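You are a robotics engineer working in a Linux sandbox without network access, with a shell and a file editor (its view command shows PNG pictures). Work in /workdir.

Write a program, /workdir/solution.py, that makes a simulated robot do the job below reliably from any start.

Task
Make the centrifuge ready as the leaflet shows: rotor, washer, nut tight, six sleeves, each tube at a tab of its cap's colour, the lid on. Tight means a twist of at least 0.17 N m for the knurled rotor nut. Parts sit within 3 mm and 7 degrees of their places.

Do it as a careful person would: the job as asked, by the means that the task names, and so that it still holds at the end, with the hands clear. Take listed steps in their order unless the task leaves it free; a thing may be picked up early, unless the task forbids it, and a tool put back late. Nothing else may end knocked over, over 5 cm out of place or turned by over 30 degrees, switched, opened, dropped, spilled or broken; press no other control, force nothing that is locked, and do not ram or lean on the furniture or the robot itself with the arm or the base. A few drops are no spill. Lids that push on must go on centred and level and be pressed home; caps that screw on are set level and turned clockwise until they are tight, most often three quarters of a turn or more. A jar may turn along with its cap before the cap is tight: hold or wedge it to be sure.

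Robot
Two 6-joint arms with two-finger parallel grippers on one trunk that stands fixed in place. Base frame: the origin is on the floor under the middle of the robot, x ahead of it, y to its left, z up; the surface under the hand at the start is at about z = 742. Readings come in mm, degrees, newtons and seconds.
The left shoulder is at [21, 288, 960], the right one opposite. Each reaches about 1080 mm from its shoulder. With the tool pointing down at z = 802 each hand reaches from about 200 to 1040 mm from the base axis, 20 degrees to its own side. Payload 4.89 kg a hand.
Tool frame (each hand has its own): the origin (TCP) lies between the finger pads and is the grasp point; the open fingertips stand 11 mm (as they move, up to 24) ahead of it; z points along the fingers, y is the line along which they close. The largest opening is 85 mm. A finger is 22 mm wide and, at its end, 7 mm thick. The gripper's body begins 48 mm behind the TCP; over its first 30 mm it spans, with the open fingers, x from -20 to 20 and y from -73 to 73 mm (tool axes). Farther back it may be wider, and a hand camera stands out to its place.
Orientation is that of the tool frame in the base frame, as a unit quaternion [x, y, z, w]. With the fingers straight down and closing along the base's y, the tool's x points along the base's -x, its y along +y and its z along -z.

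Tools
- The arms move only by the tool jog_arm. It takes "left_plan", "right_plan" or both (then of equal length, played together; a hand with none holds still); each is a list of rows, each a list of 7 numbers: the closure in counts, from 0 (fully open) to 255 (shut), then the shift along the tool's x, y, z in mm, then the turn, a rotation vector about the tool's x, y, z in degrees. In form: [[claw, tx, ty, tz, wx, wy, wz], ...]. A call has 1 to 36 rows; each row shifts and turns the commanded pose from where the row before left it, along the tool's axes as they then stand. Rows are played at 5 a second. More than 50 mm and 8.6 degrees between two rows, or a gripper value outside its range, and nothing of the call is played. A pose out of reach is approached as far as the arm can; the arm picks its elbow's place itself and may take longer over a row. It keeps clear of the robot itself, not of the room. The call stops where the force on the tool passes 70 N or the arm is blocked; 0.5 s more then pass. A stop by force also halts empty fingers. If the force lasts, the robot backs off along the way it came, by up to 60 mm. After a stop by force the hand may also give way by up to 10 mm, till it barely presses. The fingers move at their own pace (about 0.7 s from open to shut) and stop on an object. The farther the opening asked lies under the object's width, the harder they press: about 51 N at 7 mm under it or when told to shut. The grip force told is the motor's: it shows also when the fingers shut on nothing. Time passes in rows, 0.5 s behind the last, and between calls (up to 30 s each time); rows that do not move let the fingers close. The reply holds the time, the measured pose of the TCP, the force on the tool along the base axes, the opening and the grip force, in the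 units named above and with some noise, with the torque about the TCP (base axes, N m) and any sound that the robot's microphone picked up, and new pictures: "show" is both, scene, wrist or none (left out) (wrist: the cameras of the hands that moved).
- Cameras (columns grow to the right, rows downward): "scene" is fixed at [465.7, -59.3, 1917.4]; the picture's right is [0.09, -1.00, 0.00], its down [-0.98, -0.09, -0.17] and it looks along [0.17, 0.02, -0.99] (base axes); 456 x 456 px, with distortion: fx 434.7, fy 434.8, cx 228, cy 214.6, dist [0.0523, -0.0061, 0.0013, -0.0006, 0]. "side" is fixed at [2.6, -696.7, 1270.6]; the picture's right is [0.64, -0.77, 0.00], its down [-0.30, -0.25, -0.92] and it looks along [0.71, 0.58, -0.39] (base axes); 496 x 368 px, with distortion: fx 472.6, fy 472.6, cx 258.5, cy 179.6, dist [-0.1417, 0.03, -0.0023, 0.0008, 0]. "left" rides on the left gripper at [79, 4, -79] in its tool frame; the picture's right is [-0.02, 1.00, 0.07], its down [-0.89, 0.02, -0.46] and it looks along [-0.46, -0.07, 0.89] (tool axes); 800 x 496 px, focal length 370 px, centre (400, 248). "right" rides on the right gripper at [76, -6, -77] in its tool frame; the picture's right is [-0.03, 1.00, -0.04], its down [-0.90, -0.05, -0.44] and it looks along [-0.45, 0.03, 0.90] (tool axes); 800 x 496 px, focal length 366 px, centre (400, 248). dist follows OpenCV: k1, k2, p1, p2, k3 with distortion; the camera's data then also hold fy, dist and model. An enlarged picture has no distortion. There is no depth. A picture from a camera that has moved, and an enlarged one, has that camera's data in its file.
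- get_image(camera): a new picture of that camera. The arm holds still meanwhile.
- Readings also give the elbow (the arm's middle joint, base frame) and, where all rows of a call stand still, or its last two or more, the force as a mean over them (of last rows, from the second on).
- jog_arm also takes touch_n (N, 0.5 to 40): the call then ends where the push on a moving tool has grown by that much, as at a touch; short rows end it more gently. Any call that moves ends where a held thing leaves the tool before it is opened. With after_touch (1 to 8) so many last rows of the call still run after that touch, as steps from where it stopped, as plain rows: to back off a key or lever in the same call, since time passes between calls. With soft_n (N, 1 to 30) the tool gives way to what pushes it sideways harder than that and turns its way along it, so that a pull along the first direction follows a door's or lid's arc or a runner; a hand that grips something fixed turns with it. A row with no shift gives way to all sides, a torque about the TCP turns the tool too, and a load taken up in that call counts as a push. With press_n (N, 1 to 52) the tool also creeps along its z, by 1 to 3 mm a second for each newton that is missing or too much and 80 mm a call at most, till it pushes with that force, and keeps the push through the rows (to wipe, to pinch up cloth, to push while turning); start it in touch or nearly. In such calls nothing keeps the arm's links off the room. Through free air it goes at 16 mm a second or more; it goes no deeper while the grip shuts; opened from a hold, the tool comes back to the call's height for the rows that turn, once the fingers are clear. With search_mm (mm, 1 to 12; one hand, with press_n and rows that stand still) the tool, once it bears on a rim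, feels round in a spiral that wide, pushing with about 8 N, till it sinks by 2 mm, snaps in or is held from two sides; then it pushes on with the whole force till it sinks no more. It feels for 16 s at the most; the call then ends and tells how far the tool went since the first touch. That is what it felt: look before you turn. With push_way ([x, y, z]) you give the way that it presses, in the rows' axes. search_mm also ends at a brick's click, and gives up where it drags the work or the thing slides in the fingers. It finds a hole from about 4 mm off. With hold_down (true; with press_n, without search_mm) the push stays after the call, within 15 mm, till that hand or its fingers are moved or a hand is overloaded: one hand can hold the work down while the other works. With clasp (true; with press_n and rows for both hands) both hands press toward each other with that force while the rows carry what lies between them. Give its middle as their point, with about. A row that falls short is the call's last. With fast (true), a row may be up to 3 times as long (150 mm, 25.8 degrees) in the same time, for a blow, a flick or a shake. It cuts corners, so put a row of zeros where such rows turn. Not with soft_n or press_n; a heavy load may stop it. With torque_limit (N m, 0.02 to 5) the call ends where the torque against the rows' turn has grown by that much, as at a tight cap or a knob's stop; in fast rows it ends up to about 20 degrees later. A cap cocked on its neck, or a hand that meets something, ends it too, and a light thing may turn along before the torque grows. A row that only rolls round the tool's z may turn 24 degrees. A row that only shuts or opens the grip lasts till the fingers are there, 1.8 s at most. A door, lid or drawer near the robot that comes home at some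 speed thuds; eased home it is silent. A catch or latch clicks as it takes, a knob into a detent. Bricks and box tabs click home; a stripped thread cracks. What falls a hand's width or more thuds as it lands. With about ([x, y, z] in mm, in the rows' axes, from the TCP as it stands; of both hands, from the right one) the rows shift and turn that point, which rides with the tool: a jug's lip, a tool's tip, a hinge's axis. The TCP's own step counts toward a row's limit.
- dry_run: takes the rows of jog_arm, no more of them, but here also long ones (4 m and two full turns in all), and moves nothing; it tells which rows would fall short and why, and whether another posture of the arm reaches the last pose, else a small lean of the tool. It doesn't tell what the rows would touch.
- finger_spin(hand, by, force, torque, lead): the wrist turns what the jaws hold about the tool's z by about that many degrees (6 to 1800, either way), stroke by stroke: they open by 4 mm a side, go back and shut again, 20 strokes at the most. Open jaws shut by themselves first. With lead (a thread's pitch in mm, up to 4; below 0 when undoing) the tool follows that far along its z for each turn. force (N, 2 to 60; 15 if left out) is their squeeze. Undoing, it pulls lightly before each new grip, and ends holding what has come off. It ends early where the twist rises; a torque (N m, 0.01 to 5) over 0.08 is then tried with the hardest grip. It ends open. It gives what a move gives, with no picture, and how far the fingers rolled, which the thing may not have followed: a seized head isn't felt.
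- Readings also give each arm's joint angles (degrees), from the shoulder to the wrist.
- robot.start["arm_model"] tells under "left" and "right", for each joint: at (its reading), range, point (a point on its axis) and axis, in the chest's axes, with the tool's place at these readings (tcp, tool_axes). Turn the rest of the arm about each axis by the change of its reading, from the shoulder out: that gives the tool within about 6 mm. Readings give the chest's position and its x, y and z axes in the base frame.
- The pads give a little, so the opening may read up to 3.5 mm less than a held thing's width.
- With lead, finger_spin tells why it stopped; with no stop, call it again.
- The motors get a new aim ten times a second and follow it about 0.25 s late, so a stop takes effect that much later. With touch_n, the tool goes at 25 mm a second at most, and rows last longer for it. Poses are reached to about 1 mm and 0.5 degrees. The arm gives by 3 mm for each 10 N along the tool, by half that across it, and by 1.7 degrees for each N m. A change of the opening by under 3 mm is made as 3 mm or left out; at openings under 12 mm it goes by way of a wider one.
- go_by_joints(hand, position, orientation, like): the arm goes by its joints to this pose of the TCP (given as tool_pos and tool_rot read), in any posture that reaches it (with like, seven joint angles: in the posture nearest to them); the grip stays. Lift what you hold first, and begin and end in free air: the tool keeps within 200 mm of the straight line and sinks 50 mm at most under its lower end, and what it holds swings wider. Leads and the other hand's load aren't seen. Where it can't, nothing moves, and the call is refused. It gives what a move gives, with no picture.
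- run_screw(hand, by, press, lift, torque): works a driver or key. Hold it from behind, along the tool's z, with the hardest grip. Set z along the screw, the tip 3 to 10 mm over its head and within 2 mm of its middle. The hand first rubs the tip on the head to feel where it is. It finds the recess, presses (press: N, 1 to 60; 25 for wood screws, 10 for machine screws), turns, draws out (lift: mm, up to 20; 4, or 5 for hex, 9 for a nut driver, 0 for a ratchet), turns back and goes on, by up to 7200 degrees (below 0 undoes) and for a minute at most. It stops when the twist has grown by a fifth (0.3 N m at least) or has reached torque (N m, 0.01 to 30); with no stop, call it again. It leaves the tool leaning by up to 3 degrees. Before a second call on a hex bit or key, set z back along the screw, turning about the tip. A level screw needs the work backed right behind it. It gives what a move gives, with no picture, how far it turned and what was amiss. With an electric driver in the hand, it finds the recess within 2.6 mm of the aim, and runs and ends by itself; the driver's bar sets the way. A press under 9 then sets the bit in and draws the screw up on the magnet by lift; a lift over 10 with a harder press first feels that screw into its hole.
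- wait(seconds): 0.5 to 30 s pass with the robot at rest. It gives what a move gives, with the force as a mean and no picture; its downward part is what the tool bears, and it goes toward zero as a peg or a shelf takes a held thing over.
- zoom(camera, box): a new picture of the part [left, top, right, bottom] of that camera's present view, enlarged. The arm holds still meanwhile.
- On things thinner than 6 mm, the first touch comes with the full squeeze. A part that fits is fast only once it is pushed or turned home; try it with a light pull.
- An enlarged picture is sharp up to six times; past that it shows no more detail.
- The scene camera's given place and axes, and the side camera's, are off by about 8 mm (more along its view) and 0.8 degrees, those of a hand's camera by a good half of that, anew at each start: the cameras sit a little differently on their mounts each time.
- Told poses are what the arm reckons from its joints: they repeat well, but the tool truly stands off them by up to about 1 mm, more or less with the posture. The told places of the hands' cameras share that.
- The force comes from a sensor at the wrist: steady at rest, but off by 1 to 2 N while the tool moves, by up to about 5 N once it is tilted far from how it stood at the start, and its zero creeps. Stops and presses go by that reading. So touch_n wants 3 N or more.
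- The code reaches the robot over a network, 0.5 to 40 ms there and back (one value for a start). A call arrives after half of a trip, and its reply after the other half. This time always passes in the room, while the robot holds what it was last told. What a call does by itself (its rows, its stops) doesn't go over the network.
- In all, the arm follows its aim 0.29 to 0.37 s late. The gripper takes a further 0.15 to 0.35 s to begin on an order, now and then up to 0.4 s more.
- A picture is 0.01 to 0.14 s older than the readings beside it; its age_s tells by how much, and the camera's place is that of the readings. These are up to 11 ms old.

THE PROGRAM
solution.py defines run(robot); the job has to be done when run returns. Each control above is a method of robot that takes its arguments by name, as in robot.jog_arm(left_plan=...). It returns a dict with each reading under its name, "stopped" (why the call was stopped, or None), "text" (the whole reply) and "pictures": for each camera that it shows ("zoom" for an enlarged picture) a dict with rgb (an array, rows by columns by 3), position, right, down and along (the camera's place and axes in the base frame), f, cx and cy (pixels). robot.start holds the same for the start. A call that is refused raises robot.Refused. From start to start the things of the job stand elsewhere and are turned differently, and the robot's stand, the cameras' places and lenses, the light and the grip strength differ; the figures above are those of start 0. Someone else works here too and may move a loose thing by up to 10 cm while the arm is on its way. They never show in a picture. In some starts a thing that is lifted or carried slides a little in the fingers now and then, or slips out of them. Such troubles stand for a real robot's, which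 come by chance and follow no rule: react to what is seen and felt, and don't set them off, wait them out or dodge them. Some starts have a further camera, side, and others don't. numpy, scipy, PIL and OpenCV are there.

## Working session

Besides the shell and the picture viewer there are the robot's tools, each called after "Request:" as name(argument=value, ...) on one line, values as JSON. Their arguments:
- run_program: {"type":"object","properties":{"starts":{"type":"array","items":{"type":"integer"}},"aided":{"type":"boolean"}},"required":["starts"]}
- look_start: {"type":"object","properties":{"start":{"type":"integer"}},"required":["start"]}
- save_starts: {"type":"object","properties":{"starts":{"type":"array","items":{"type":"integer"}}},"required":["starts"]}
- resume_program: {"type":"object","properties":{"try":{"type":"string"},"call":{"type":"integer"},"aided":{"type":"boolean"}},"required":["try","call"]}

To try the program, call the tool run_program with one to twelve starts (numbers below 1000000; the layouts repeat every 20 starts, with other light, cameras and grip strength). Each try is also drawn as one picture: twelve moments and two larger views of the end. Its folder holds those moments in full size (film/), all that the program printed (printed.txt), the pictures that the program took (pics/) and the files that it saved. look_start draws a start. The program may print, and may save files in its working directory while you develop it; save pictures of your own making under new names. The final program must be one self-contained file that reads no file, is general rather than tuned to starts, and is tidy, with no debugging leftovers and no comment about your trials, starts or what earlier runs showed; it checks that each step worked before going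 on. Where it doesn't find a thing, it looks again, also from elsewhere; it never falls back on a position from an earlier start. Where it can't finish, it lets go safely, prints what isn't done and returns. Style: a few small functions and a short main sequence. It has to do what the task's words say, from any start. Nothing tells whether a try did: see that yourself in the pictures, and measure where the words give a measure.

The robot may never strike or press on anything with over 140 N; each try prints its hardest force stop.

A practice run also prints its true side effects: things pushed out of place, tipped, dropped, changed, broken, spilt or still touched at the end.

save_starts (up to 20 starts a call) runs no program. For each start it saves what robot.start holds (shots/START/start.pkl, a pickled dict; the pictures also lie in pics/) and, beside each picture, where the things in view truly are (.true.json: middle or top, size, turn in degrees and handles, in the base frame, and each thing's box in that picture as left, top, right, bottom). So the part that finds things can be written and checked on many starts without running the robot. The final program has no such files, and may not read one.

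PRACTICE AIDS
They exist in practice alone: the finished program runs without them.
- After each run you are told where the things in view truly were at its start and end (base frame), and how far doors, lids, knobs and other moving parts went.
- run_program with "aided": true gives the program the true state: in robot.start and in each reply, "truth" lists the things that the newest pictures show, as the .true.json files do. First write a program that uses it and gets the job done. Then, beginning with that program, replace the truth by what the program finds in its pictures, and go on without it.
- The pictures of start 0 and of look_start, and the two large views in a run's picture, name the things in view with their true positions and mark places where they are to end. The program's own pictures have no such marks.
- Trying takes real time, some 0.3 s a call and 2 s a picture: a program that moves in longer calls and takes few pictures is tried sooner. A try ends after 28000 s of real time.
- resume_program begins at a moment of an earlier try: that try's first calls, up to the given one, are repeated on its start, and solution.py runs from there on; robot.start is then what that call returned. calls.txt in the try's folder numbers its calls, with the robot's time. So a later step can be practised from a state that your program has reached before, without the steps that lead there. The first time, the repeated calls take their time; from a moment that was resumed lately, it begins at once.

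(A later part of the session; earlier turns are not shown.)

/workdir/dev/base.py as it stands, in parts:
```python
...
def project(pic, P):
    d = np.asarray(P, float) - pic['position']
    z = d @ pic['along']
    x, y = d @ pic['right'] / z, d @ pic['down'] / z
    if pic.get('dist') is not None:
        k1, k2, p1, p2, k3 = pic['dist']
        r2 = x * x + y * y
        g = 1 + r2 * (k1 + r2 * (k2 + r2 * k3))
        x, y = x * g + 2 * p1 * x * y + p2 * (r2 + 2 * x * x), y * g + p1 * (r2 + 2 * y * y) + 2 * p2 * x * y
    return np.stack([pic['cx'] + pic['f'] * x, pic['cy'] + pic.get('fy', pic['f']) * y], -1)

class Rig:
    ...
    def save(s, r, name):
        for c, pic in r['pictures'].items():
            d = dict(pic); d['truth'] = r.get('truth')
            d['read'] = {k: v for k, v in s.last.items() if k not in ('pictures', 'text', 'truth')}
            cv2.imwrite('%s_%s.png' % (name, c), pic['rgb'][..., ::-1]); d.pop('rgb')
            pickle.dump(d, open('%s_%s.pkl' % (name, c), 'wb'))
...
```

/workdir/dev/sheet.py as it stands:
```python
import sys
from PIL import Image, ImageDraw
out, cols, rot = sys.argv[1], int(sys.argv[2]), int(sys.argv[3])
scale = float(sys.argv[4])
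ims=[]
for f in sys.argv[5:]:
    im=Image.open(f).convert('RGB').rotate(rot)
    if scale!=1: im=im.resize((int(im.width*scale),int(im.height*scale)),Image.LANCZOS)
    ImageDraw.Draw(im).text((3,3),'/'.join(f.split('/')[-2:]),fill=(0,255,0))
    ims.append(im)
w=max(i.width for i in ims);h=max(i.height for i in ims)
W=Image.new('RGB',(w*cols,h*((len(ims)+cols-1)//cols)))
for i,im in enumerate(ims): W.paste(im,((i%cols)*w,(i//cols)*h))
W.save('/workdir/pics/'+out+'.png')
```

```bash
cd /workdir; cut -c1-260 runs/003_start0/printed.txt | sed 's/ T \[[^]]*\]//; s/stop None//' | head -68; cd runs/003_start0; python3 ../../dev/sheet.py a1 3 180 0.7 cal?_right.png low_right.png claw150_right.png claw255_right.png; python3 ../../dev/sheet.py a2 2 180 1 cal1_zoom.png lowrotor_zoom.png lownut_zoom.png sp2_zoom.png sp3_zoom.png sp4_zoom.png
```

```text
2.3 move [ 500  450 1050] | pos [498.9, 450.5, 1050.0] rot [ 0.   0.  -0.2] F [-0.4, -0.6, 0.1] gap 85.3 gf 0.1  {}
4.8 move [ 783. -300.  900.] | pos [783.0, -300.0, 900.0] rot [ 0.   0.2 -0.1] F [-0.6, -0.9, 0.2] gap 85.3 gf 0.1  {}
5.8 wait | pos [782.9, -300.3, 900.0] rot [ 0.   0.  -0.1] F [-0.7, -1.2, 0.4] gap 85.3 gf 0.0  {}
6.8 wait | pos [782.9, -300.3, 900.1] rot [ 0.   0.  -0.1] F [-0.7, -1.1, 0.1] gap 85.3 gf 0.0  {}
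7.8 wait | pos [782.9, -300.3, 900.1] rot [ 0.   0.  -0.1] F [-0.7, -1.0, 0.3] gap 85.3 gf 0.2  {}
8.6 grip 0 | pos [782.9, -300.3, 900.1] rot [ 0.   0.  -0.1] F [-0.7, -1.2, 0.2] gap 85.3 gf 0.1  {}
9.5 grip 0 | pos [782.9, -300.3, 900.1] rot [ 0.   0.  -0.1] F [-0.8, -1.2, 0.3] gap 85.3 gf 0.0  {}
10.3 [0.3, 0, 0] | pos [782.9, -300.3, 900.1] rot [ 0.   0.  -0.1] F [-0.6, -1.1, 0.3] gap 85.3 gf 0.0  {}
11.2 [0.3, 0, 0] | pos [782.9, -300.3, 900.1] rot [ 0.   0.  -0.1] F [-0.7, -1.2, 0.1] gap 85.3 gf 0.1  {}
12.0 [0.3, 0, 0] | pos [782.1, -300.5, 900.1] rot [ 0.   0.  -0.1] F [-0.5, -1.0, 0.7] gap 85.3 gf 0.0  {}
12.9 [0.3, 0, 0] | pos [782.1, -300.4, 900.0] rot [ 0.   0.  -0.1] F [-0.4, -0.9, 0.6] gap 85.3 gf 0.1  {}
13.7 [-0.3, 0, 0] | pos [782.1, -300.5, 900.0] rot [ 0.   0.  -0.1] F [-0.5, -1.1, 0.5] gap 85.3 gf 0.0  {}
14.6 [-0.3, 0, 0] | pos [782.1, -300.5, 900.1] rot [ 0.   0.  -0.1] F [-0.6, -0.8, 0.7] gap 85.3 gf 0.0  {}
15.4 [-0.3, 0, 0] | pos [783.0, -300.4, 900.1] rot [ 0.   0.  -0.1] F [-0.1, -1.2, 0.2] gap 85.3 gf 0.1  {}
16.3 [-0.3, 0, 0] | pos [783.0, -300.4, 900.3] rot [ 0.   0.  -0.1] F [0.0, -1.1, 0.3] gap 85.3 gf 0.1  {}
17.1 [0, 0.3, 0] | pos [783.0, -300.4, 900.2] rot [ 0.   0.  -0.1] F [-0.1, -1.4, 0.2] gap 85.3 gf 0.0  {}
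18.0 [0, 0.3, 0] | pos [783.0, -300.4, 900.2] rot [ 0.   0.  -0.1] F [-0.1, -1.0, 0.5] gap 85.3 gf 0.1  {}
18.8 [0, 0.3, 0] | pos [782.9, -299.4, 900.3] rot [ 0.   0.  -0.1] F [-0.2, -0.8, 0.1] gap 85.3 gf 0.0  {}
19.7 [0, 0.3, 0] | pos [782.9, -299.4, 900.3] rot [ 0.   0.  -0.1] F [-0.1, -0.8, 0.3] gap 85.3 gf 0.1  {}
20.5 [0, -0.3, 0] | pos [782.9, -299.4, 900.3] rot [ 0.   0.  -0.1] F [0.0, -1.0, 0.3] gap 85.3 gf 0.1  {}
21.4 [0, -0.3, 0] | pos [783.1, -300.2, 900.2] rot [ 0.   0.  -0.1] F [0.1, -0.3, -0.3] gap 85.3 gf 0.0  {}
22.2 [0, -0.3, 0] | pos [783.1, -300.3, 900.2] rot [ 0.   0.  -0.1] F [0.1, -0.4, -0.3] gap 85.3 gf 0.1  {}
23.1 [0, -0.3, 0] | pos [783.1, -300.3, 900.2] rot [ 0.   0.  -0.1] F [0.1, -0.2, -0.4] gap 85.3 gf 0.1  {}
23.9 [0, 0, 0.3] | pos [783.1, -300.2, 900.2] rot [ 0.   0.  -0.1] F [0.1, -0.3, -0.3] gap 85.3 gf 0.1  {}
24.8 [0, 0, 0.3] | pos [783.0, -300.1, 899.1] rot [ 0.   0.  -0.1] F [-0.5, -0.3, -0.3] gap 85.3 gf 0.1  {}
25.6 [0, 0, 0.3] | pos [783.0, -300.2, 899.1] rot [ 0.   0.  -0.1] F [-0.6, -0.2, -0.3] gap 85.3 gf 0.1  {}
26.5 [0, 0, -0.3] | pos [783.0, -300.2, 899.1] rot [ 0.   0.  -0.1] F [-0.6, -0.4, -0.2] gap 85.3 gf 0.1  {}
27.3 [0, 0, -0.3] | pos [783.0, -300.4, 900.2] rot [ 0.   0.  -0.1] F [-0.4, 0.0, 0.2] gap 85.3 gf 0.1  {}
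28.2 [0, 0, -0.3] | pos [783.0, -300.4, 900.2] rot [ 0.   0.  -0.1] F [-0.3, 0.0, 0.3] gap 85.3 gf 0.0  {}
29.0 [0, 40, 0] | pos [783.1, -260.7, 900.2] rot [ 0.   0.  -0.2] F [-0.7, -0.3, 0.4] gap 85.3 gf 0.2  {}
29.9 [0, 0, 0] | pos [783.0, -261.0, 900.2] rot [ 0.   0.  -0.1] F [-0.7, -0.3, 0.5] gap 85.3 gf 0.1  {}
30.7 [0, -40, 0] | pos [782.7, -300.5, 900.1] rot [ 0.1  0.  -0. ] F [-0.5, 0.0, -0.2] gap 85.3 gf 0.0  {}
31.6 [0, 0, 0] | pos [782.8, -300.8, 900.2] rot [ 0.   0.  -0.1] F [-0.3, 0.2, -0.5] gap 85.3 gf 0.0  {}
32.4 [0, 0, 40] | pos [783.0, -300.6, 860.7] rot [ 0.   0.  -0.1] F [0.0, -0.6, -0.4] gap 85.3 gf 0.0  {}
33.2 [0, 0, -40] | pos [782.8, -300.7, 900.0] rot [ 0.   0.  -0.1] F [-0.8, 0.4, -0.8] gap 85.3 gf 0.0  {}
34.2 [40, 0, 0] | pos [742.7, -300.7, 900.0] rot [-0.  -0.1 -0.1] F [-0.2, -0.6, 0.3] gap 85.3 gf 0.0  {}
35.2 [-40, 0, 0] | pos [782.4, -300.6, 899.7] rot [ 0.   0.1 -0.1] F [-0.6, -1.6, 0.1] gap 85.3 gf 0.2  {}
36.2 move [ 750.  -340.   872.6] | pos [751.3, -339.9, 873.3] rot [ 0.  -0.1 -0. ] F [-1.1, 0.1, 0.4] gap 85.3 gf 0.1  {}
37.3 wait | pos [750.5, -339.9, 873.2] rot [ 0.   0.  -0.1] F [-0.1, 0.2, -0.2] gap 85.3 gf 0.1  {}
38.9 move [ 795.9 -340.   868. ] | pos [796.1, -340.0, 867.8] rot [-0.  25.9  0.1] F [0.3, -1.1, -1.1] gap 85.3 gf 0.0  {}
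40.0 wait | pos [796.1, -339.9, 867.7] rot [-0.  25.9  0.1] F [0.5, -1.0, -1.2] gap 85.3 gf 0.0  {}
41.9 move [ 724.1 -340.   865.8] | pos [724.1, -340.1, 866.0] rot [  0.  -14.9   0.2] F [-0.8, -0.1, 0.8] gap 85.3 gf 0.0  {}
42.9 wait | pos [724.3, -340.1, 865.9] rot [  0.  -14.7   0.4] F [-0.7, 0.1, 0.6] gap 85.3 gf 0.0  {}
46.0 move [ 763.  -353.   872.6] | pos [762.8, -352.5, 872.7] rot [90.2 -0.3 -0.3] F [-0.3, 0.7, 0.3] gap 85.3 gf 0.0  {}
47.0 wait | pos [762.8, -352.6, 872.7] rot [90.2 -0.4 -0.2] F [-0.3, 0.7, 0.3] gap 85.3 gf 0.0  {}
49.3 move [ 774.3 -346.5  872.6] | pos [774.5, -346.3, 872.9] rot [ 1.499e+02  0.000e+00 -1.000e-01] F [-1.0, -0.5, -0.9] gap 85.3 gf 0.1  {}
50.3 wait | pos [774.5, -346.5, 873.1] rot [ 1.497e+02  0.000e+00 -1.000e-01] F [-0.9, -0.5, -1.0] gap 85.3 gf 0.0  {}
53.8 move [ 742.  -361.   988.2] | pos [741.9, -361.7, 988.2] rot [45.7  6.9 -6.8] F [-0.1, -0.4, -0.6] gap 85.3 gf 0.2  {}
54.8 wait | pos [742.0, -361.6, 988.1] rot [45.8  6.9 -6.8] F [-0.3, -0.5, -0.6] gap 85.3 gf 0.0  {}
58.9 move [ 763.  -327.   872.6] | pos [762.5, -327.5, 872.3] rot [-90.2   0.1  -0.6] F [-0.7, -0.6, -0.1] gap 85.3 gf 0.1  {}
59.9 wait | pos [762.6, -327.4, 872.6] rot [-90.1   0.1  -0.6] F [-0.4, -0.6, 0.2] gap 85.3 gf 0.1  {}
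62.2 move [ 774.3 -333.5  872.6] | pos [774.1, -333.9, 872.7] rot [-150.2    0.2    0.4] F [-0.8, -0.6, 0.1] gap 85.3 gf 0.0  {}
63.2 wait | pos [774.1, -333.9, 872.5] rot [-150.2    0.3    0.3] F [-0.8, -0.7, 0.2] gap 85.3 gf 0.1  {}
66.7 move [ 786.2 -363.2  868. ] | pos [786.0, -363.1, 868.0] rot [-47.8  17.8  18.8] F [-0.5, -0.9, -1.3] gap 85.3 gf 0.1  {}
67.7 wait | pos [786.0, -363.1, 868.1] rot [-48.   17.7  19. ] F [-0.1, -0.5, -0.8] gap 85.3 gf 0.0  {}
70.3 move [ 653. -340.  891.] | pos [653.0, -340.2, 891.6] rot [ -0.1 -29.8  -0. ] F [0.3, 0.8, 0.4] gap 85.3 gf 0.1  {}
72.8 move [ 783. -300.  950.] | pos [782.6, -300.5, 949.5] rot [ 0.   0.2 -0. ] F [-0.2, -0.6, 0.2] gap 85.3 gf 0.0  {}
74.9 grip 60 | pos [782.8, -299.7, 949.5] rot [ 0.   0.1 -0.1] F [-0.1, -1.3, 0.0] gap 65.2 gf 0.0  {}
76.2 grip 120 | pos [783.4, -299.5, 949.5] rot [ 0.   0.2 -0.1] F [-0.5, -0.5, -0.1] gap 45.4 gf 0.1  {}
77.4 grip 150 | pos [783.4, -299.5, 949.5] rot [ 0.   0.2 -0.1] F [-0.3, -0.5, -0.1] gap 35.3 gf 0.2  {}
78.7 grip 180 | pos [783.4, -299.5, 949.5] rot [ 0.   0.2 -0.1] F [-0.3, -0.4, -0.2] gap 25.2 gf 0.0  {}
80.0 grip 200 | pos [783.4, -299.5, 949.5] rot [ 0.   0.2 -0.1] F [-0.3, -0.4, -0.3] gap 18.4 gf 0.0  {}
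81.2 grip 220 | pos [783.4, -299.5, 949.5] rot [ 0.   0.2 -0.1] F [-0.5, -0.5, -0.1] gap 11.2 gf 0.0  {}
82.8 grip 230 | pos [783.4, -299.5, 949.5] rot [ 0.   0.2 -0.1] F [-0.4, -0.4, -0.3] gap 8.3 gf 0.0  {}
84.1 grip 255 | pos [783.4, -299.5, 949.5] rot [ 0.   0.2 -0.1] F [-0.3, -0.5, -0.4] gap 0.0 gf 37.4  {}
86.0 grip 0 | pos [783.4, -299.5, 949.5] rot [ 0.   0.2 -0.1] F [-0.2, -0.5, -0.3] gap 85.3 gf 0.1  {}
88.9 move [765.5 -45.  944.8] | pos [764.7, -45.6, 945.6] rot [ 0.  -0.3  0.3] F [-0.6, -0.6, -0.4] gap 85.3 gf 0.1  {}
89.9 wait | pos [764.7, -45.6, 945.6] rot [ 0.  -0.3  0.3] F [-0.7, -0.5, -0.5] gap 85.3 gf 0.1  {}
```

View /workdir/pics/a1.png

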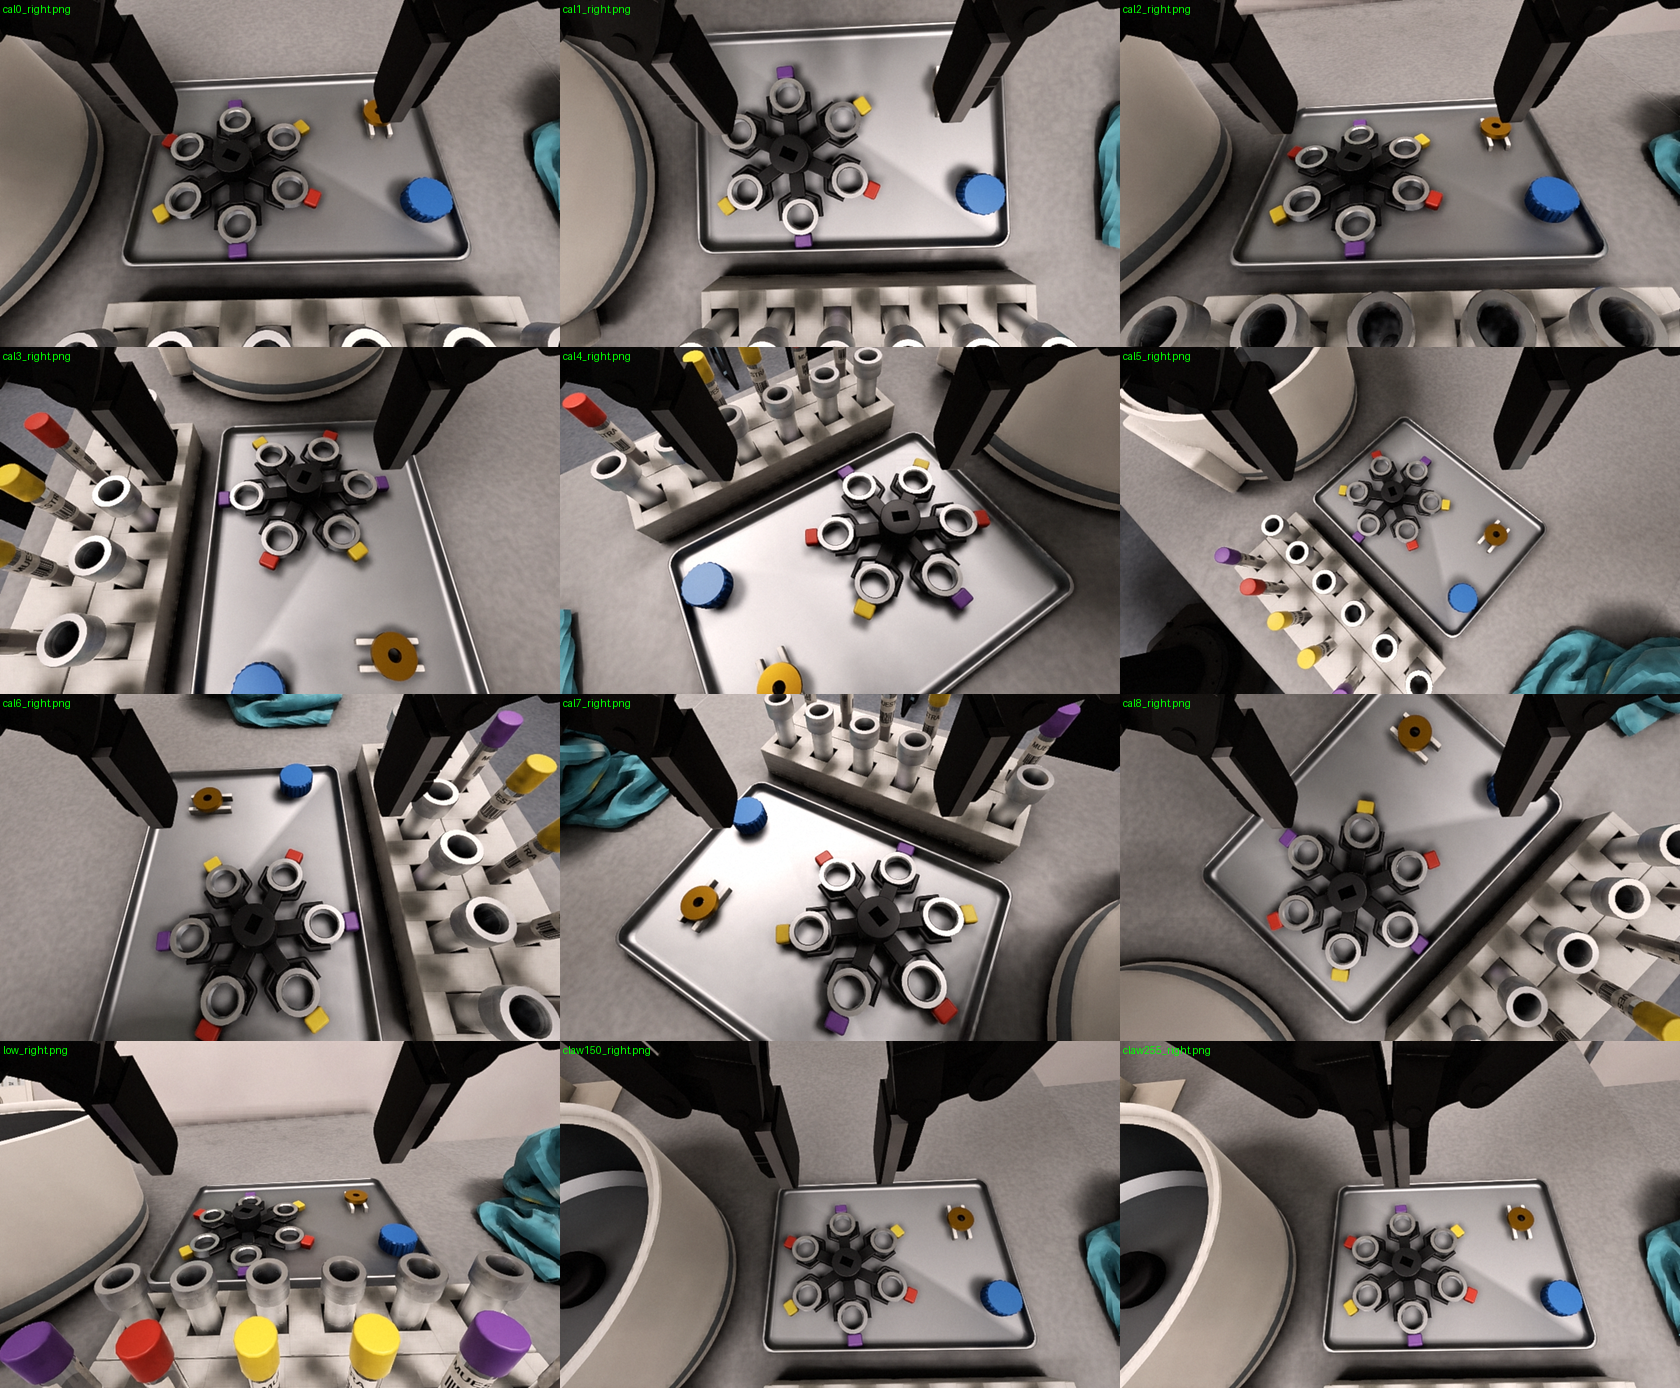

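View /workdir/pics/a2.png

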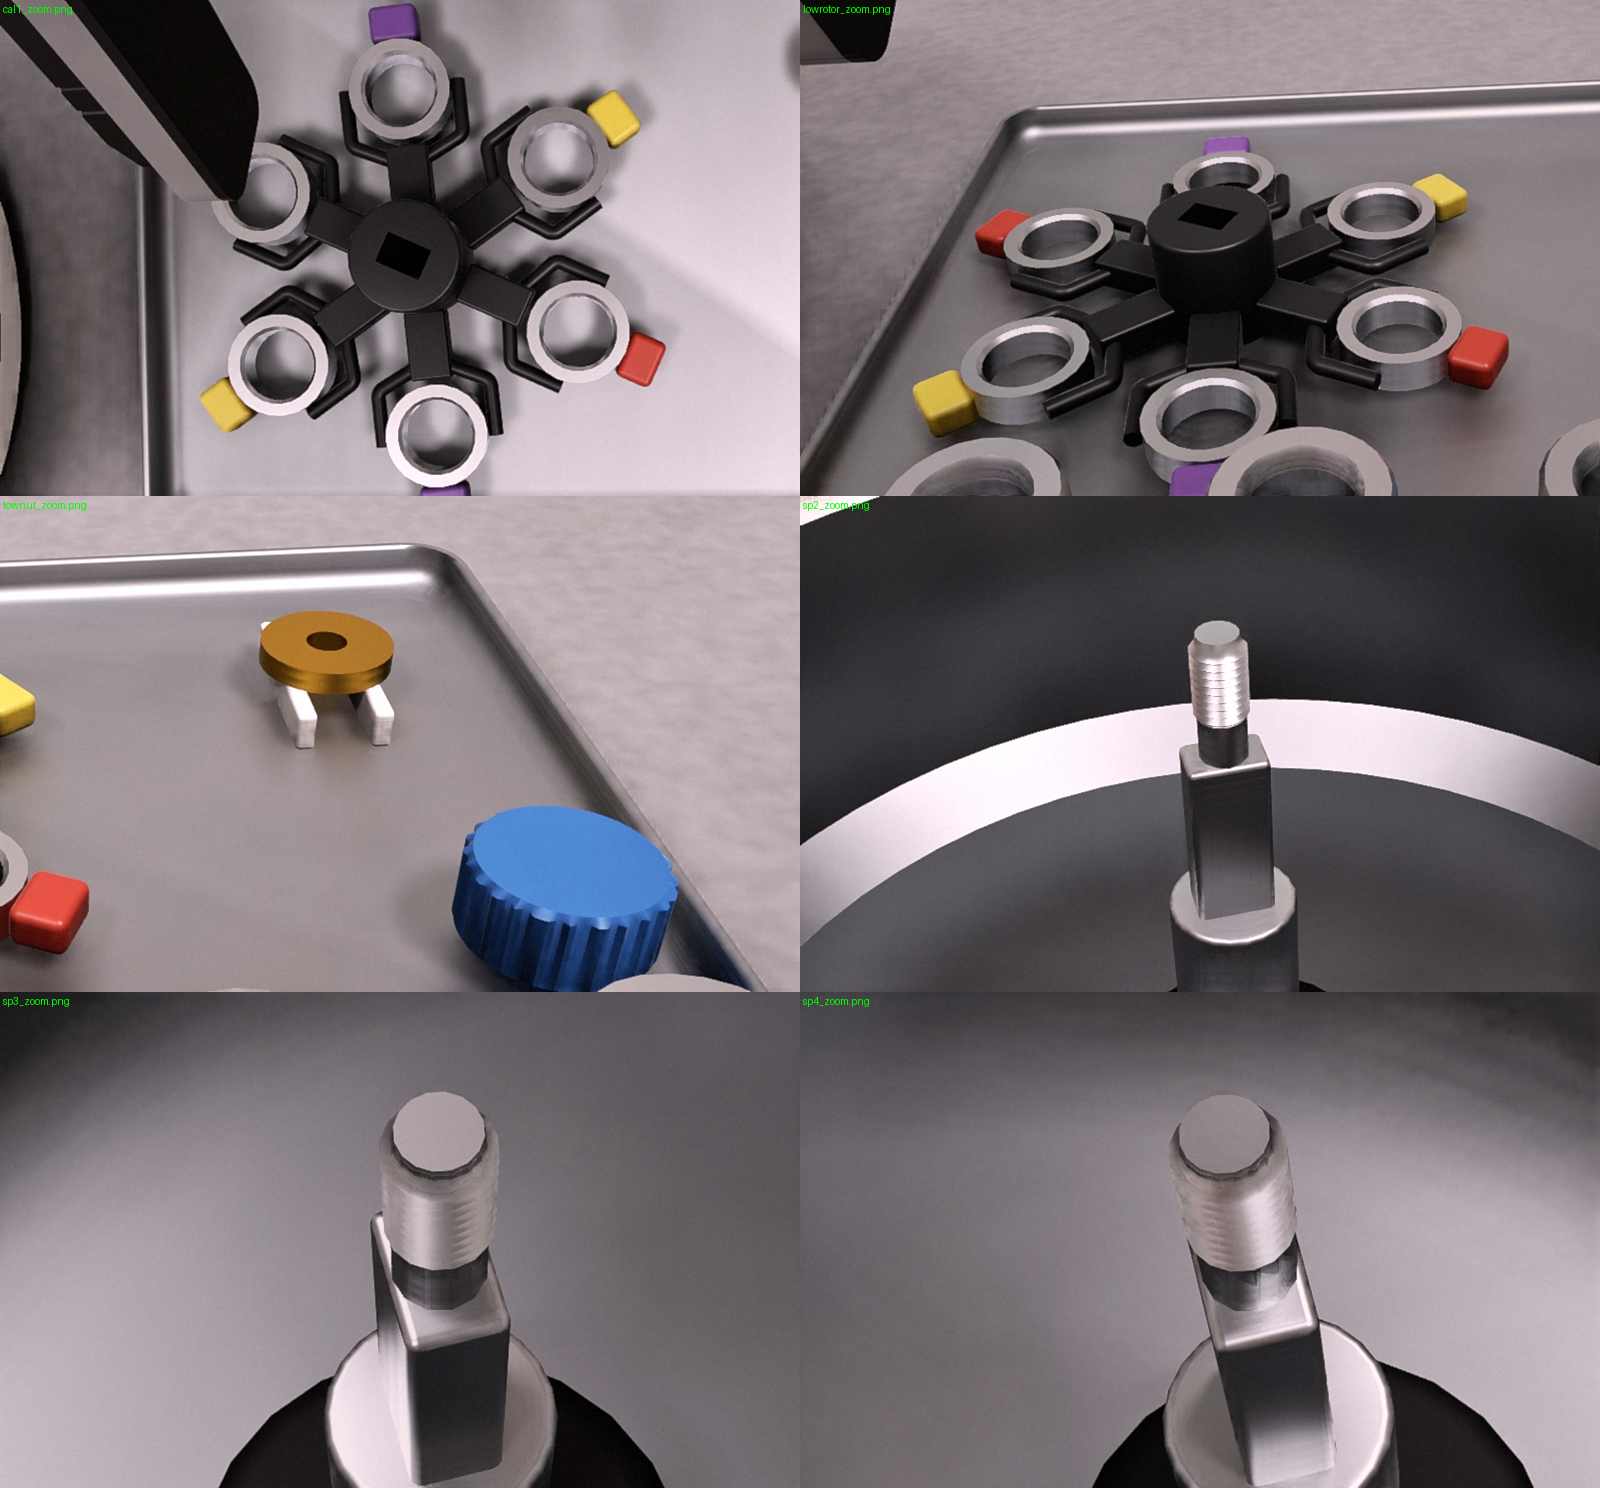

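```bash
cd /workdir; cat > dev/v0.py <<'E'
import pickle, glob, json, numpy as np, cv2
from scipy.spatial.transform import Rotation as Rot
from scipy.optimize import least_squares
from scipy import ndimage as ndi
np.set_printoptions(precision=2, suppress=True, linewidth=160)
def load(name):
    d = pickle.load(open(name + '.pkl', 'rb')); d['rgb'] = cv2.imread(name + '.png')[..., ::-1].copy(); return d
def cam(pic, c):
    A = np.stack([pic['right'], pic['down'], pic['along']], 1)
    return pic['position'] + A @ c[:3], A @ Rot.from_rotvec(c[3:6], degrees=True).as_matrix()
def proj(pic, c, P):
    p, A = cam(pic, c); q = (np.asarray(P) - p) @ A
    f = pic['f'] * (1 + (c[6] if len(c) > 6 else 0))
    return q[..., :2] / q[..., 2:] * f + [pic['cx'] - .5, pic['cy'] - .5]
def ray(pic, c, uv):
    p, A = cam(pic, c); uv = np.asarray(uv, float)
    d = np.concatenate([(uv - [pic['cx'] - .5, pic['cy'] - .5]) / pic['f'], np.ones(uv.shape[:-1] + (1,))], -1) @ A.T
    return p, d
def onz(pic, c, uv, z):
    p, d = ray(pic, c, uv); return p + d * ((z - p[2]) / d[..., 2:])
def ortho(pic, c, centre, half, res, ex=(0, -1, 0), ey=(-1, 0, 0)):
    g = np.arange(-half, half, res) + res / 2
    P = np.asarray(centre) + g[None, :, None] * np.array(ex) + g[:, None, None] * np.array(ey)
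    uv = proj(pic, c, P).astype(np.float32)
    return cv2.remap(pic['rgb'], uv[..., 0], uv[..., 1], cv2.INTER_CUBIC)
def circ(r, z, n=48, c=(0, 0)):
    a = np.arange(n) * 2 * np.pi / n
    return np.stack([c[0] + r * np.cos(a), c[1] + r * np.sin(a), z + 0 * a], 1), np.stack([-np.sin(a), np.cos(a), 0 * a], 1)
def edges(pic, c, P, T, w):
    u = proj(pic, c, P); t = proj(pic, c, P + .01 * T) - u; t /= np.linalg.norm(t, axis=1, keepdims=True)
    n = np.stack([t[:, 1], -t[:, 0]], 1)
    if 'g' not in pic: pic['g'] = cv2.GaussianBlur(np.sqrt(pic['rgb'].astype(np.float32) + 4), (0, 0), .7)
    s = np.arange(-w - 1, w + 1.01, .25)
    q = (u[:, None] + s[None, :, None] * n[:, None]).astype(np.float32)
    v = cv2.remap(pic['g'], q[..., 0], q[..., 1], cv2.INTER_CUBIC, borderMode=cv2.BORDER_REPLICATE)
    g = np.linalg.norm(v[:, 4:] - v[:, :-4], axis=2); s = s[2:-2]
    pk = (g[:, 1:-1] >= g[:, 2:]) & (g[:, 1:-1] > g[:, :-2])
    sc = pk * np.sqrt(g[:, 1:-1]) * np.exp(-(s[1:-1] / w) ** 2)
    k = sc.argmax(1) + 1; i = np.arange(len(k))
    a, b, cc = g[i, k - 1], g[i, k], g[i, k + 1]
    off = s[k] + .25 * .5 * (a - cc) / np.minimum(a - 2 * b + cc, -1e-6)
    H, W = pic['rgb'].shape[:2]
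    ok = (sc.max(1) > 0) & (b > .15) & (u[:, 0] > 3) & (u[:, 0] < W - 3) & (u[:, 1] > 3) & (u[:, 1] < H - 3)
    return u + np.where(ok, off, 0)[:, None] * n, n, ok
def draw(pic, c, P, name, scale=2, crop=True):
    im = cv2.resize(pic['rgb'][..., ::-1], None, fx=scale, fy=scale, interpolation=cv2.INTER_CUBIC)
    uv = (proj(pic, c, P) + .5) * scale - .5
    for u, v in uv: cv2.circle(im, (int(round(u)), int(round(v))), 1, (0, 255, 0), -1)
    if crop:
        lo = np.maximum(uv.min(0) - 40, 0).astype(int); hi = (uv.max(0) + 40).astype(int); im = im[lo[1]:hi[1], lo[0]:hi[0]]
    cv2.imwrite('/workdir/pics/' + name + '.png', im)
E
cat > dev/m1.py <<'E'
from v0 import *
D = '/workdir/runs/003_start0/'
pics = [load(D + 'cal%d_right' % i) for i in range(9)]
def blobs(pic):
    hsv = cv2.cvtColor(pic['rgb'], cv2.COLOR_RGB2HSV)
    m = (hsv[..., 1] > 95) & (hsv[..., 2] > 50)
    n, lab, st, cen = cv2.connectedComponentsWithStats(m.astype(np.uint8))
    return np.array([cen[i] for i in range(1, n) if st[i, 4] > 60])
a = np.radians(-116 + 60 * np.arange(6))
tabs = np.stack([783 + 70 * np.cos(a), -300 + 70 * np.sin(a), 764 + 0 * a], 1)
c = np.zeros(6); obs = []
for i, p in enumerate(pics):
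    b = blobs(p); u = proj(p, c, tabs)
    for j in range(6):
        d = np.linalg.norm(b - u[j], axis=1)
        if d.min() < 25: obs.append((i, j, b[d.argmin()]))
def res(x): return np.concatenate([proj(pics[i], x[:6], x[6:].reshape(-1, 3)[j]) - u for i, j, u in obs])
r = least_squares(res, np.r_[c, tabs.ravel()], loss='soft_l1')
print(len(obs), r.x[:6], r.x[6:].reshape(-1, 3), r.x[6:].reshape(-1, 3).mean(0), np.median(np.abs(r.fun)))
c = r.x[:6]; tabs = r.x[6:].reshape(-1, 3); print(np.linalg.norm(tabs - tabs.mean(0), axis=1))
def model(x):
    L = [circ(x[5], x[2], 48, (x[0] + x[4] * np.cos(np.radians(x[3] + 60 * k)), x[1] + x[4] * np.sin(np.radians(x[3] + 60 * k)))) for k in range(6)]
    return np.concatenate([l[0] for l in L]), np.concatenate([l[1] for l in L])
x = np.r_[c, tabs.mean(0) + [0, 0, 2], -116, 52, 14]
for w in (4, 3, 2, 1.5, 1.5):
    P, T = model(x[6:]); E = [edges(p, x[:6], P, T, w) for p in pics]
    def res(x):
        P, T = model(x[6:]); return np.concatenate([(((proj(p, x[:6], P) - e) * n).sum(1) * ok) for p, (e, n, ok) in zip(pics, E)])
    r = least_squares(res, x, loss='cauchy', f_scale=.4); x = r.x; print(x, np.median(np.abs(r.fun.reshape(9, -1)), 1))
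c = x[:6]; np.save('/workdir/dev/c0.npy', c)
for p in pics + [load(D + 'cal%d_zoom' % i) for i in range(3)] + [load(D + 'lowrotor_zoom')]:
    y = x[6:10].copy()
    for w in (3, 2, 1.5):
        P, T = model(np.r_[y, x[10:]]); e, n, ok = edges(p, c, P, T, w)
        r = least_squares(lambda y: ((proj(p, c, model(np.r_[y, x[10:]])[0]) - e) * n).sum(1) * ok, y, loss='cauchy', f_scale=.3); y = r.x
    print(y, np.median(np.abs(r.fun[ok])), ok.mean())
draw(pics[2], c, model(x[6:])[0], 'a1', 4)
E
cd dev; python3 m1.py
```

```text
52 [ 2.76  3.35  6.61 -0.21  0.26  0.17] [[ 751.85 -363.25  755.27]
 [ 821.33 -359.1   754.94]
 [ 852.41 -296.95  756.34]
 [ 813.99 -238.58  756.2 ]
 [ 744.38 -242.87  755.69]
 [ 713.43 -305.39  756.56]] [ 782.9  -301.02  755.83] 0.3648803777102785
[69.55 69.65 69.63 69.76 69.75 69.61]
[   2.75    2.84    8.07   -0.31    0.26    0.12  782.92 -301.22  757.33 -116.17   51.71   12.97] [0.92 1.03 0.95 0.94 0.93 0.78 1.03 0.96 1.02]
[   2.56    2.84    6.52   -0.32    0.32    0.01  782.97 -300.9   757.38 -116.08   52.07   12.87] [0.82 0.79 0.73 0.76 0.78 0.49 0.82 0.81 0.81]
[   2.53    2.84    6.45   -0.32    0.33   -0.01  782.95 -300.89  757.41 -116.09   52.06   12.86] [0.63 0.6  0.52 0.54 0.53 0.46 0.58 0.54 0.54]
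[   2.53    2.79    6.41   -0.33    0.33    0.01  782.95 -300.88  757.46 -116.13   52.04   12.87] [0.5  0.43 0.44 0.44 0.43 0.4  0.43 0.42 0.46]
[   2.52    2.78    6.51   -0.33    0.33   -0.02  782.92 -300.9   757.49 -116.12   52.01   12.86] [0.49 0.44 0.44 0.41 0.4  0.4  0.42 0.42 0.43]
[ 783.38 -300.71  757.05 -116.66] 0.43763447927811977 0.8784722222222222
[ 782.99 -300.95  757.22 -116.15] 0.47724800365504716 0.8506944444444444
[ 783.24 -300.88  757.04 -116.06] 0.4533459205158311 0.8993055555555556
[ 782.92 -300.56  757.17 -115.91] 0.5023086855485459 0.8645833333333334
[ 782.81 -301.08  757.34 -115.87] 0.49980678338425055 0.8611111111111112
[ 782.84 -300.98  757.68 -116.51] 0.4060810856773952 0.9375
[ 782.98 -300.81  757.71 -116.33] 0.5847180654041484 0.8506944444444444
[ 782.91 -300.99  757.08 -115.79] 0.5291268919598111 0.8333333333333334
[ 782.74 -300.7   757.05 -116.14] 0.5005970148284136 0.8472222222222222
[ 783.52 -300.54  756.49 -116.19] 0.4923840594241442 0.6666666666666666
[ 783.08 -300.81  757.15 -116.2 ] 0.6565867989493452 0.6736111111111112
[ 783.82 -300.88  756.33 -116.15] 0.503282498663069 0.7152777777777778
[ 784.36 -300.85  756.46 -116.09] 0.47672006862698574 0.6736111111111112
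```

View /workdir/pics/a1.png

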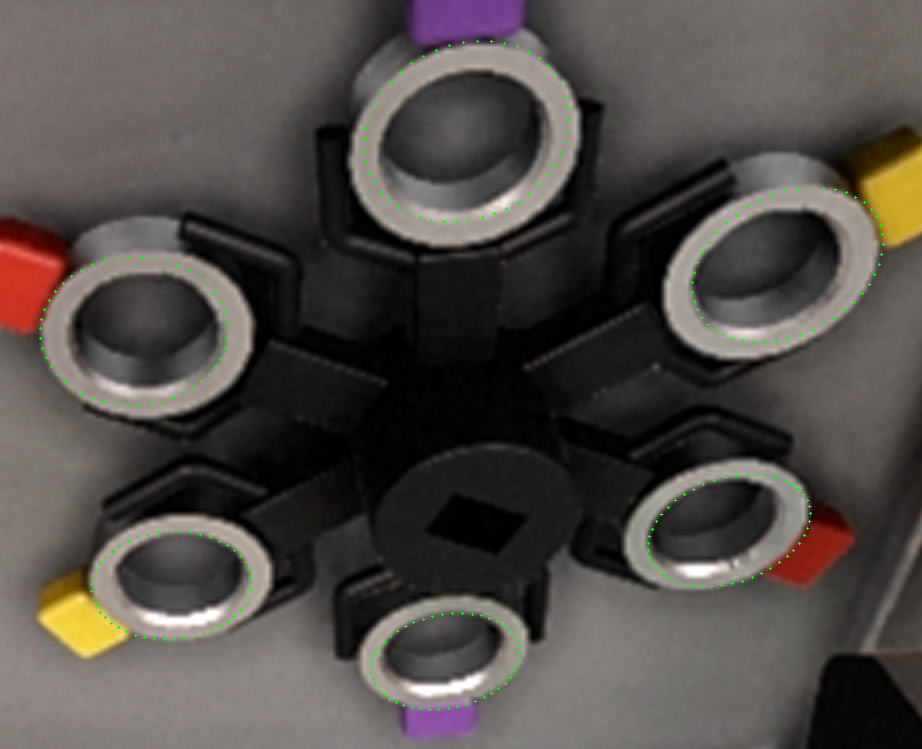

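```bash
cd /workdir/dev; sed -i 's/\[0, 0, 2\], -116, 52, 14\]/[0, 0, 2], -116, 50, 14.6]/' m1.py; python3 m1.py | tail -18
cat > m2.py <<'E'
from v0 import *
c = np.load('c0.npy')
D = '/workdir/runs/003_start0/'; D2 = '/workdir/runs/002_start0/'
def fitc(name, pics, x, ws=(8, 5, 3, 2, 1.5), arc=None):
    x = np.array(x, float)
    for w in ws:
        P, T = circ(x[3], x[2], 96, x[:2]); E = [edges(p, c, P, T, w * max(1, p['f'] / 1000)) for p in pics]
        def res(x):
            P, T = circ(x[3], x[2], 96, x[:2]); return np.concatenate([(((proj(p, c, P) - e) * n).sum(1) * ok) for p, (e, n, ok) in zip(pics, E)])
        r = least_squares(res, x, loss='cauchy', f_scale=w / 4); x = r.x
    print(name, x, np.median(np.abs(r.fun.reshape(len(pics), -1)), 1)); return x
def tri(name, L):
    A = np.zeros((3, 3)); b = np.zeros(3)
    for pic, uv in L:
        p, d = ray(pic, c, [799 - uv[0], 495 - uv[1]]); d /= np.linalg.norm(d); M = np.eye(3) - np.outer(d, d); A += M; b += M @ p
    x = np.linalg.solve(A, b); print(name, x); return x
cal = [load(D + 'cal%d_right' % i) for i in range(9)]
lown = load(D + 'lownut_zoom'); lowr = load(D + 'lowrotor_zoom')
x = tri('nut', [(lown, (570, 861 - 496)), (load(D2 + 'nut_zoom'), (438, 818 - 496))])
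fitc('nut', [lown, load(D2 + 'nut_zoom')], [*x, 16])
x = tri('washer', [(lown, (327, 641 - 496)), (load(D2 + 'washer_zoom'), (435, 267))])
fitc('washer', [lown, load(D2 + 'washer_zoom')], [*x, 13.8])
fitc('washer hole', [lown, load(D2 + 'washer_zoom')], [*x, 4.25])
x = tri('hub', [(lowr, (409, 216)), (load(D2 + 'rotorhub_zoom'), (437, 1237 - 992)), (load(D + 'cal1_zoom'), (402, 255))])
x = fitc('hub', [lowr, load(D2 + 'rotorhub_zoom'), load(D + 'cal1_zoom')], [*x, 15])
hz = load(D2 + 'rotorhub_zoom')
Q = onz(hz, c, [[799 - u + 800, 495 - v + 992] for u, v in [(1195, 1174), (1315, 1222), (1283, 1300), (1159, 1249)]], x[2]); print('hole', np.linalg.norm(Q - np.roll(Q, 1, 0), axis=1), np.degrees(np.arctan2(*(Q - np.roll(Q, 1, 0)).T[[1, 0]])))
tri('arm end', [(lowr, (390, 366)), (load(D + 'cal1_zoom'), (412, 378))])
sp = [load(D + 'sp%d_zoom' % i) for i in range(5)]
x = tri('tip', [(sp[2], (416, 633 - 496)), (sp[3], (439, 1132 - 992)), (sp[4], (424, 1134 - 992))])
tip = fitc('tip', sp, [*x, 3])
for p in sp: print('  single', end=' '); y = fitc('', [p], tip); print('     at z', onz(p, c, proj(p, c, y[:3]), tip[2]))
x = tri('shoulder', [(sp[2], (433, 900 - 496)), (sp[3], (440, 1420 - 992)), (sp[4], (479, 1420 - 992))])
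fitc('shoulder', sp[:3], [*x, 8.7])
spr = [load(D + 'sp%d_right' % i) for i in range(5)]
cv2.imwrite('../pics/a1.png', np.hstack([ortho(sp[2], c, tip[:3] - [0, 0, 27], 35, .1, (0, -1, 0), (0, 0, -1)), ortho(sp[1], c, tip[:3] - [0, 0, 22], 17.5, .05)])[..., ::-1])
cv2.imwrite('../pics/a2.png', np.hstack([ortho(p, c, [*tip[:2], 894], 150, .4) for p in (spr[0], spr[3])])[..., ::-1])
rk = [load(D2 + 'rack_zoom'), load(D2 + 'rack_right'), cal[3], cal[5], cal[6], cal[8]]
fitc('sleeve', rk, [656, -330, 814, 12], (3, 2, 1.5, 1.5))
fitc('sleeve in', rk, [656, -330, 814, 8.5], (2, 1.5, 1.5))
E
python3 m2.py
```

```text
[   3.03    2.87    5.78   -0.34    0.2     0.19  783.09 -300.92  757.64 -116.53   49.84   14.71] [0.27 0.28 0.31 0.26 0.27 0.17 0.25 0.22 0.31]
[   3.      2.9     5.7    -0.34    0.2     0.21  783.11 -300.92  757.66 -116.55   49.85   14.72] [0.26 0.26 0.31 0.26 0.28 0.18 0.25 0.22 0.29]
[   2.99    2.9     5.72   -0.34    0.2     0.21  783.11 -300.92  757.66 -116.55   49.85   14.71] [0.24 0.25 0.3  0.24 0.28 0.18 0.25 0.22 0.28]
[   2.98    2.91    5.69   -0.34    0.21    0.22  783.12 -300.92  757.66 -116.57   49.86   14.71] [0.24 0.24 0.31 0.24 0.29 0.17 0.26 0.21 0.28]
[   3.      2.89    5.72   -0.34    0.2     0.21  783.11 -300.92  757.65 -116.55   49.85   14.71] [0.24 0.24 0.3  0.24 0.28 0.17 0.25 0.22 0.29]
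[ 783.18 -300.73  757.68 -116.55] 0.1553888183156488 0.9965277777777778
[ 783.24 -301.02  757.63 -116.59] 0.189224105964226 0.9895833333333334
[ 783.2  -300.99  757.25 -116.53] 0.14616725038149309 1.0
[ 783.17 -300.72  757.57 -116.55] 0.21354358080885072 0.9965277777777778
[ 783.12 -301.02  757.57 -116.55] 0.23616758889466502 1.0
[ 783.26 -300.77  757.21 -116.59] 0.16839613179278035 0.9965277777777778
[ 783.11 -300.98  757.8  -116.53] 0.22512987633861836 1.0
[ 783.15 -300.91  757.83 -116.55] 0.22424518486758688 0.9965277777777778
[ 782.93 -300.73  757.52 -116.52] 0.1680598097954631 0.9965277777777778
[ 783.21 -300.66  757.54 -116.55] 0.4389759444703757 0.9861111111111112
[ 783.15 -300.99  757.47 -116.59] 0.43050480270677316 0.9722222222222222
[ 783.26 -300.96  757.2  -116.52] 0.3246288375432908 0.9965277777777778
[ 783.41 -301.07  757.31 -116.52] 0.43317422058908167 0.9548611111111112
nut [ 745.03 -448.51  764.99]
nut [ 744.24 -448.13  765.13   16.1 ] [0.93 0.17]
washer [ 832.2  -431.18  758.98]
washer [ 832.35 -431.06  758.87   13.99] [0.38 0.18]
washer hole [ 832.32 -431.05  758.95    4.3 ] [0.39 0.14]
hub [ 783.29 -301.05  775.32]
hub [ 783.56 -300.91  774.62   14.68] [0.33 0.39 0.44]
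hole [ 8.41 12.72  8.43 12.99] [ -26.1  -115.84  155.75   64.1 ]
arm end [ 749.95 -297.95  756.62]
tip [772.25 -45.04 893.4 ]
tip [772.32 -45.07 893.51   3.01] [1.4  0.93 0.21 0.35 1.46]
  single  [761.88 -45.39 910.06   2.61] [0.19]
     at z [772.43 -44.77 893.51]
  single  [787.14 -42.98 826.74   4.74] [0.69]
     at z [772.45 -45.07 893.51]
  single  [1915.75  -19.07  183.53   26.05] [0.1]
     at z [772.41 -45.06 893.51]
  single  [  1505.28  15145.65 -25578.36    641.64] [0.18]
     at z [772.33 -45.09 893.51]
  single  [  992.64 -1443.53 -1495.11    60.62] [0.2]
     at z [772.1  -45.01 893.51]
shoulder [772.27 -45.14 844.48]
shoulder [772.56 -44.99 844.85   9.74] [0.05 0.31 0.31]
sleeve [ 656.07 -330.96  813.58   11.91] [0.55 0.54 0.33 0.2  0.24 0.3 ]
sleeve in [ 656.01 -330.94  813.78    7.92] [0.47 0.49 0.16 0.38 0.17 0.37]
```

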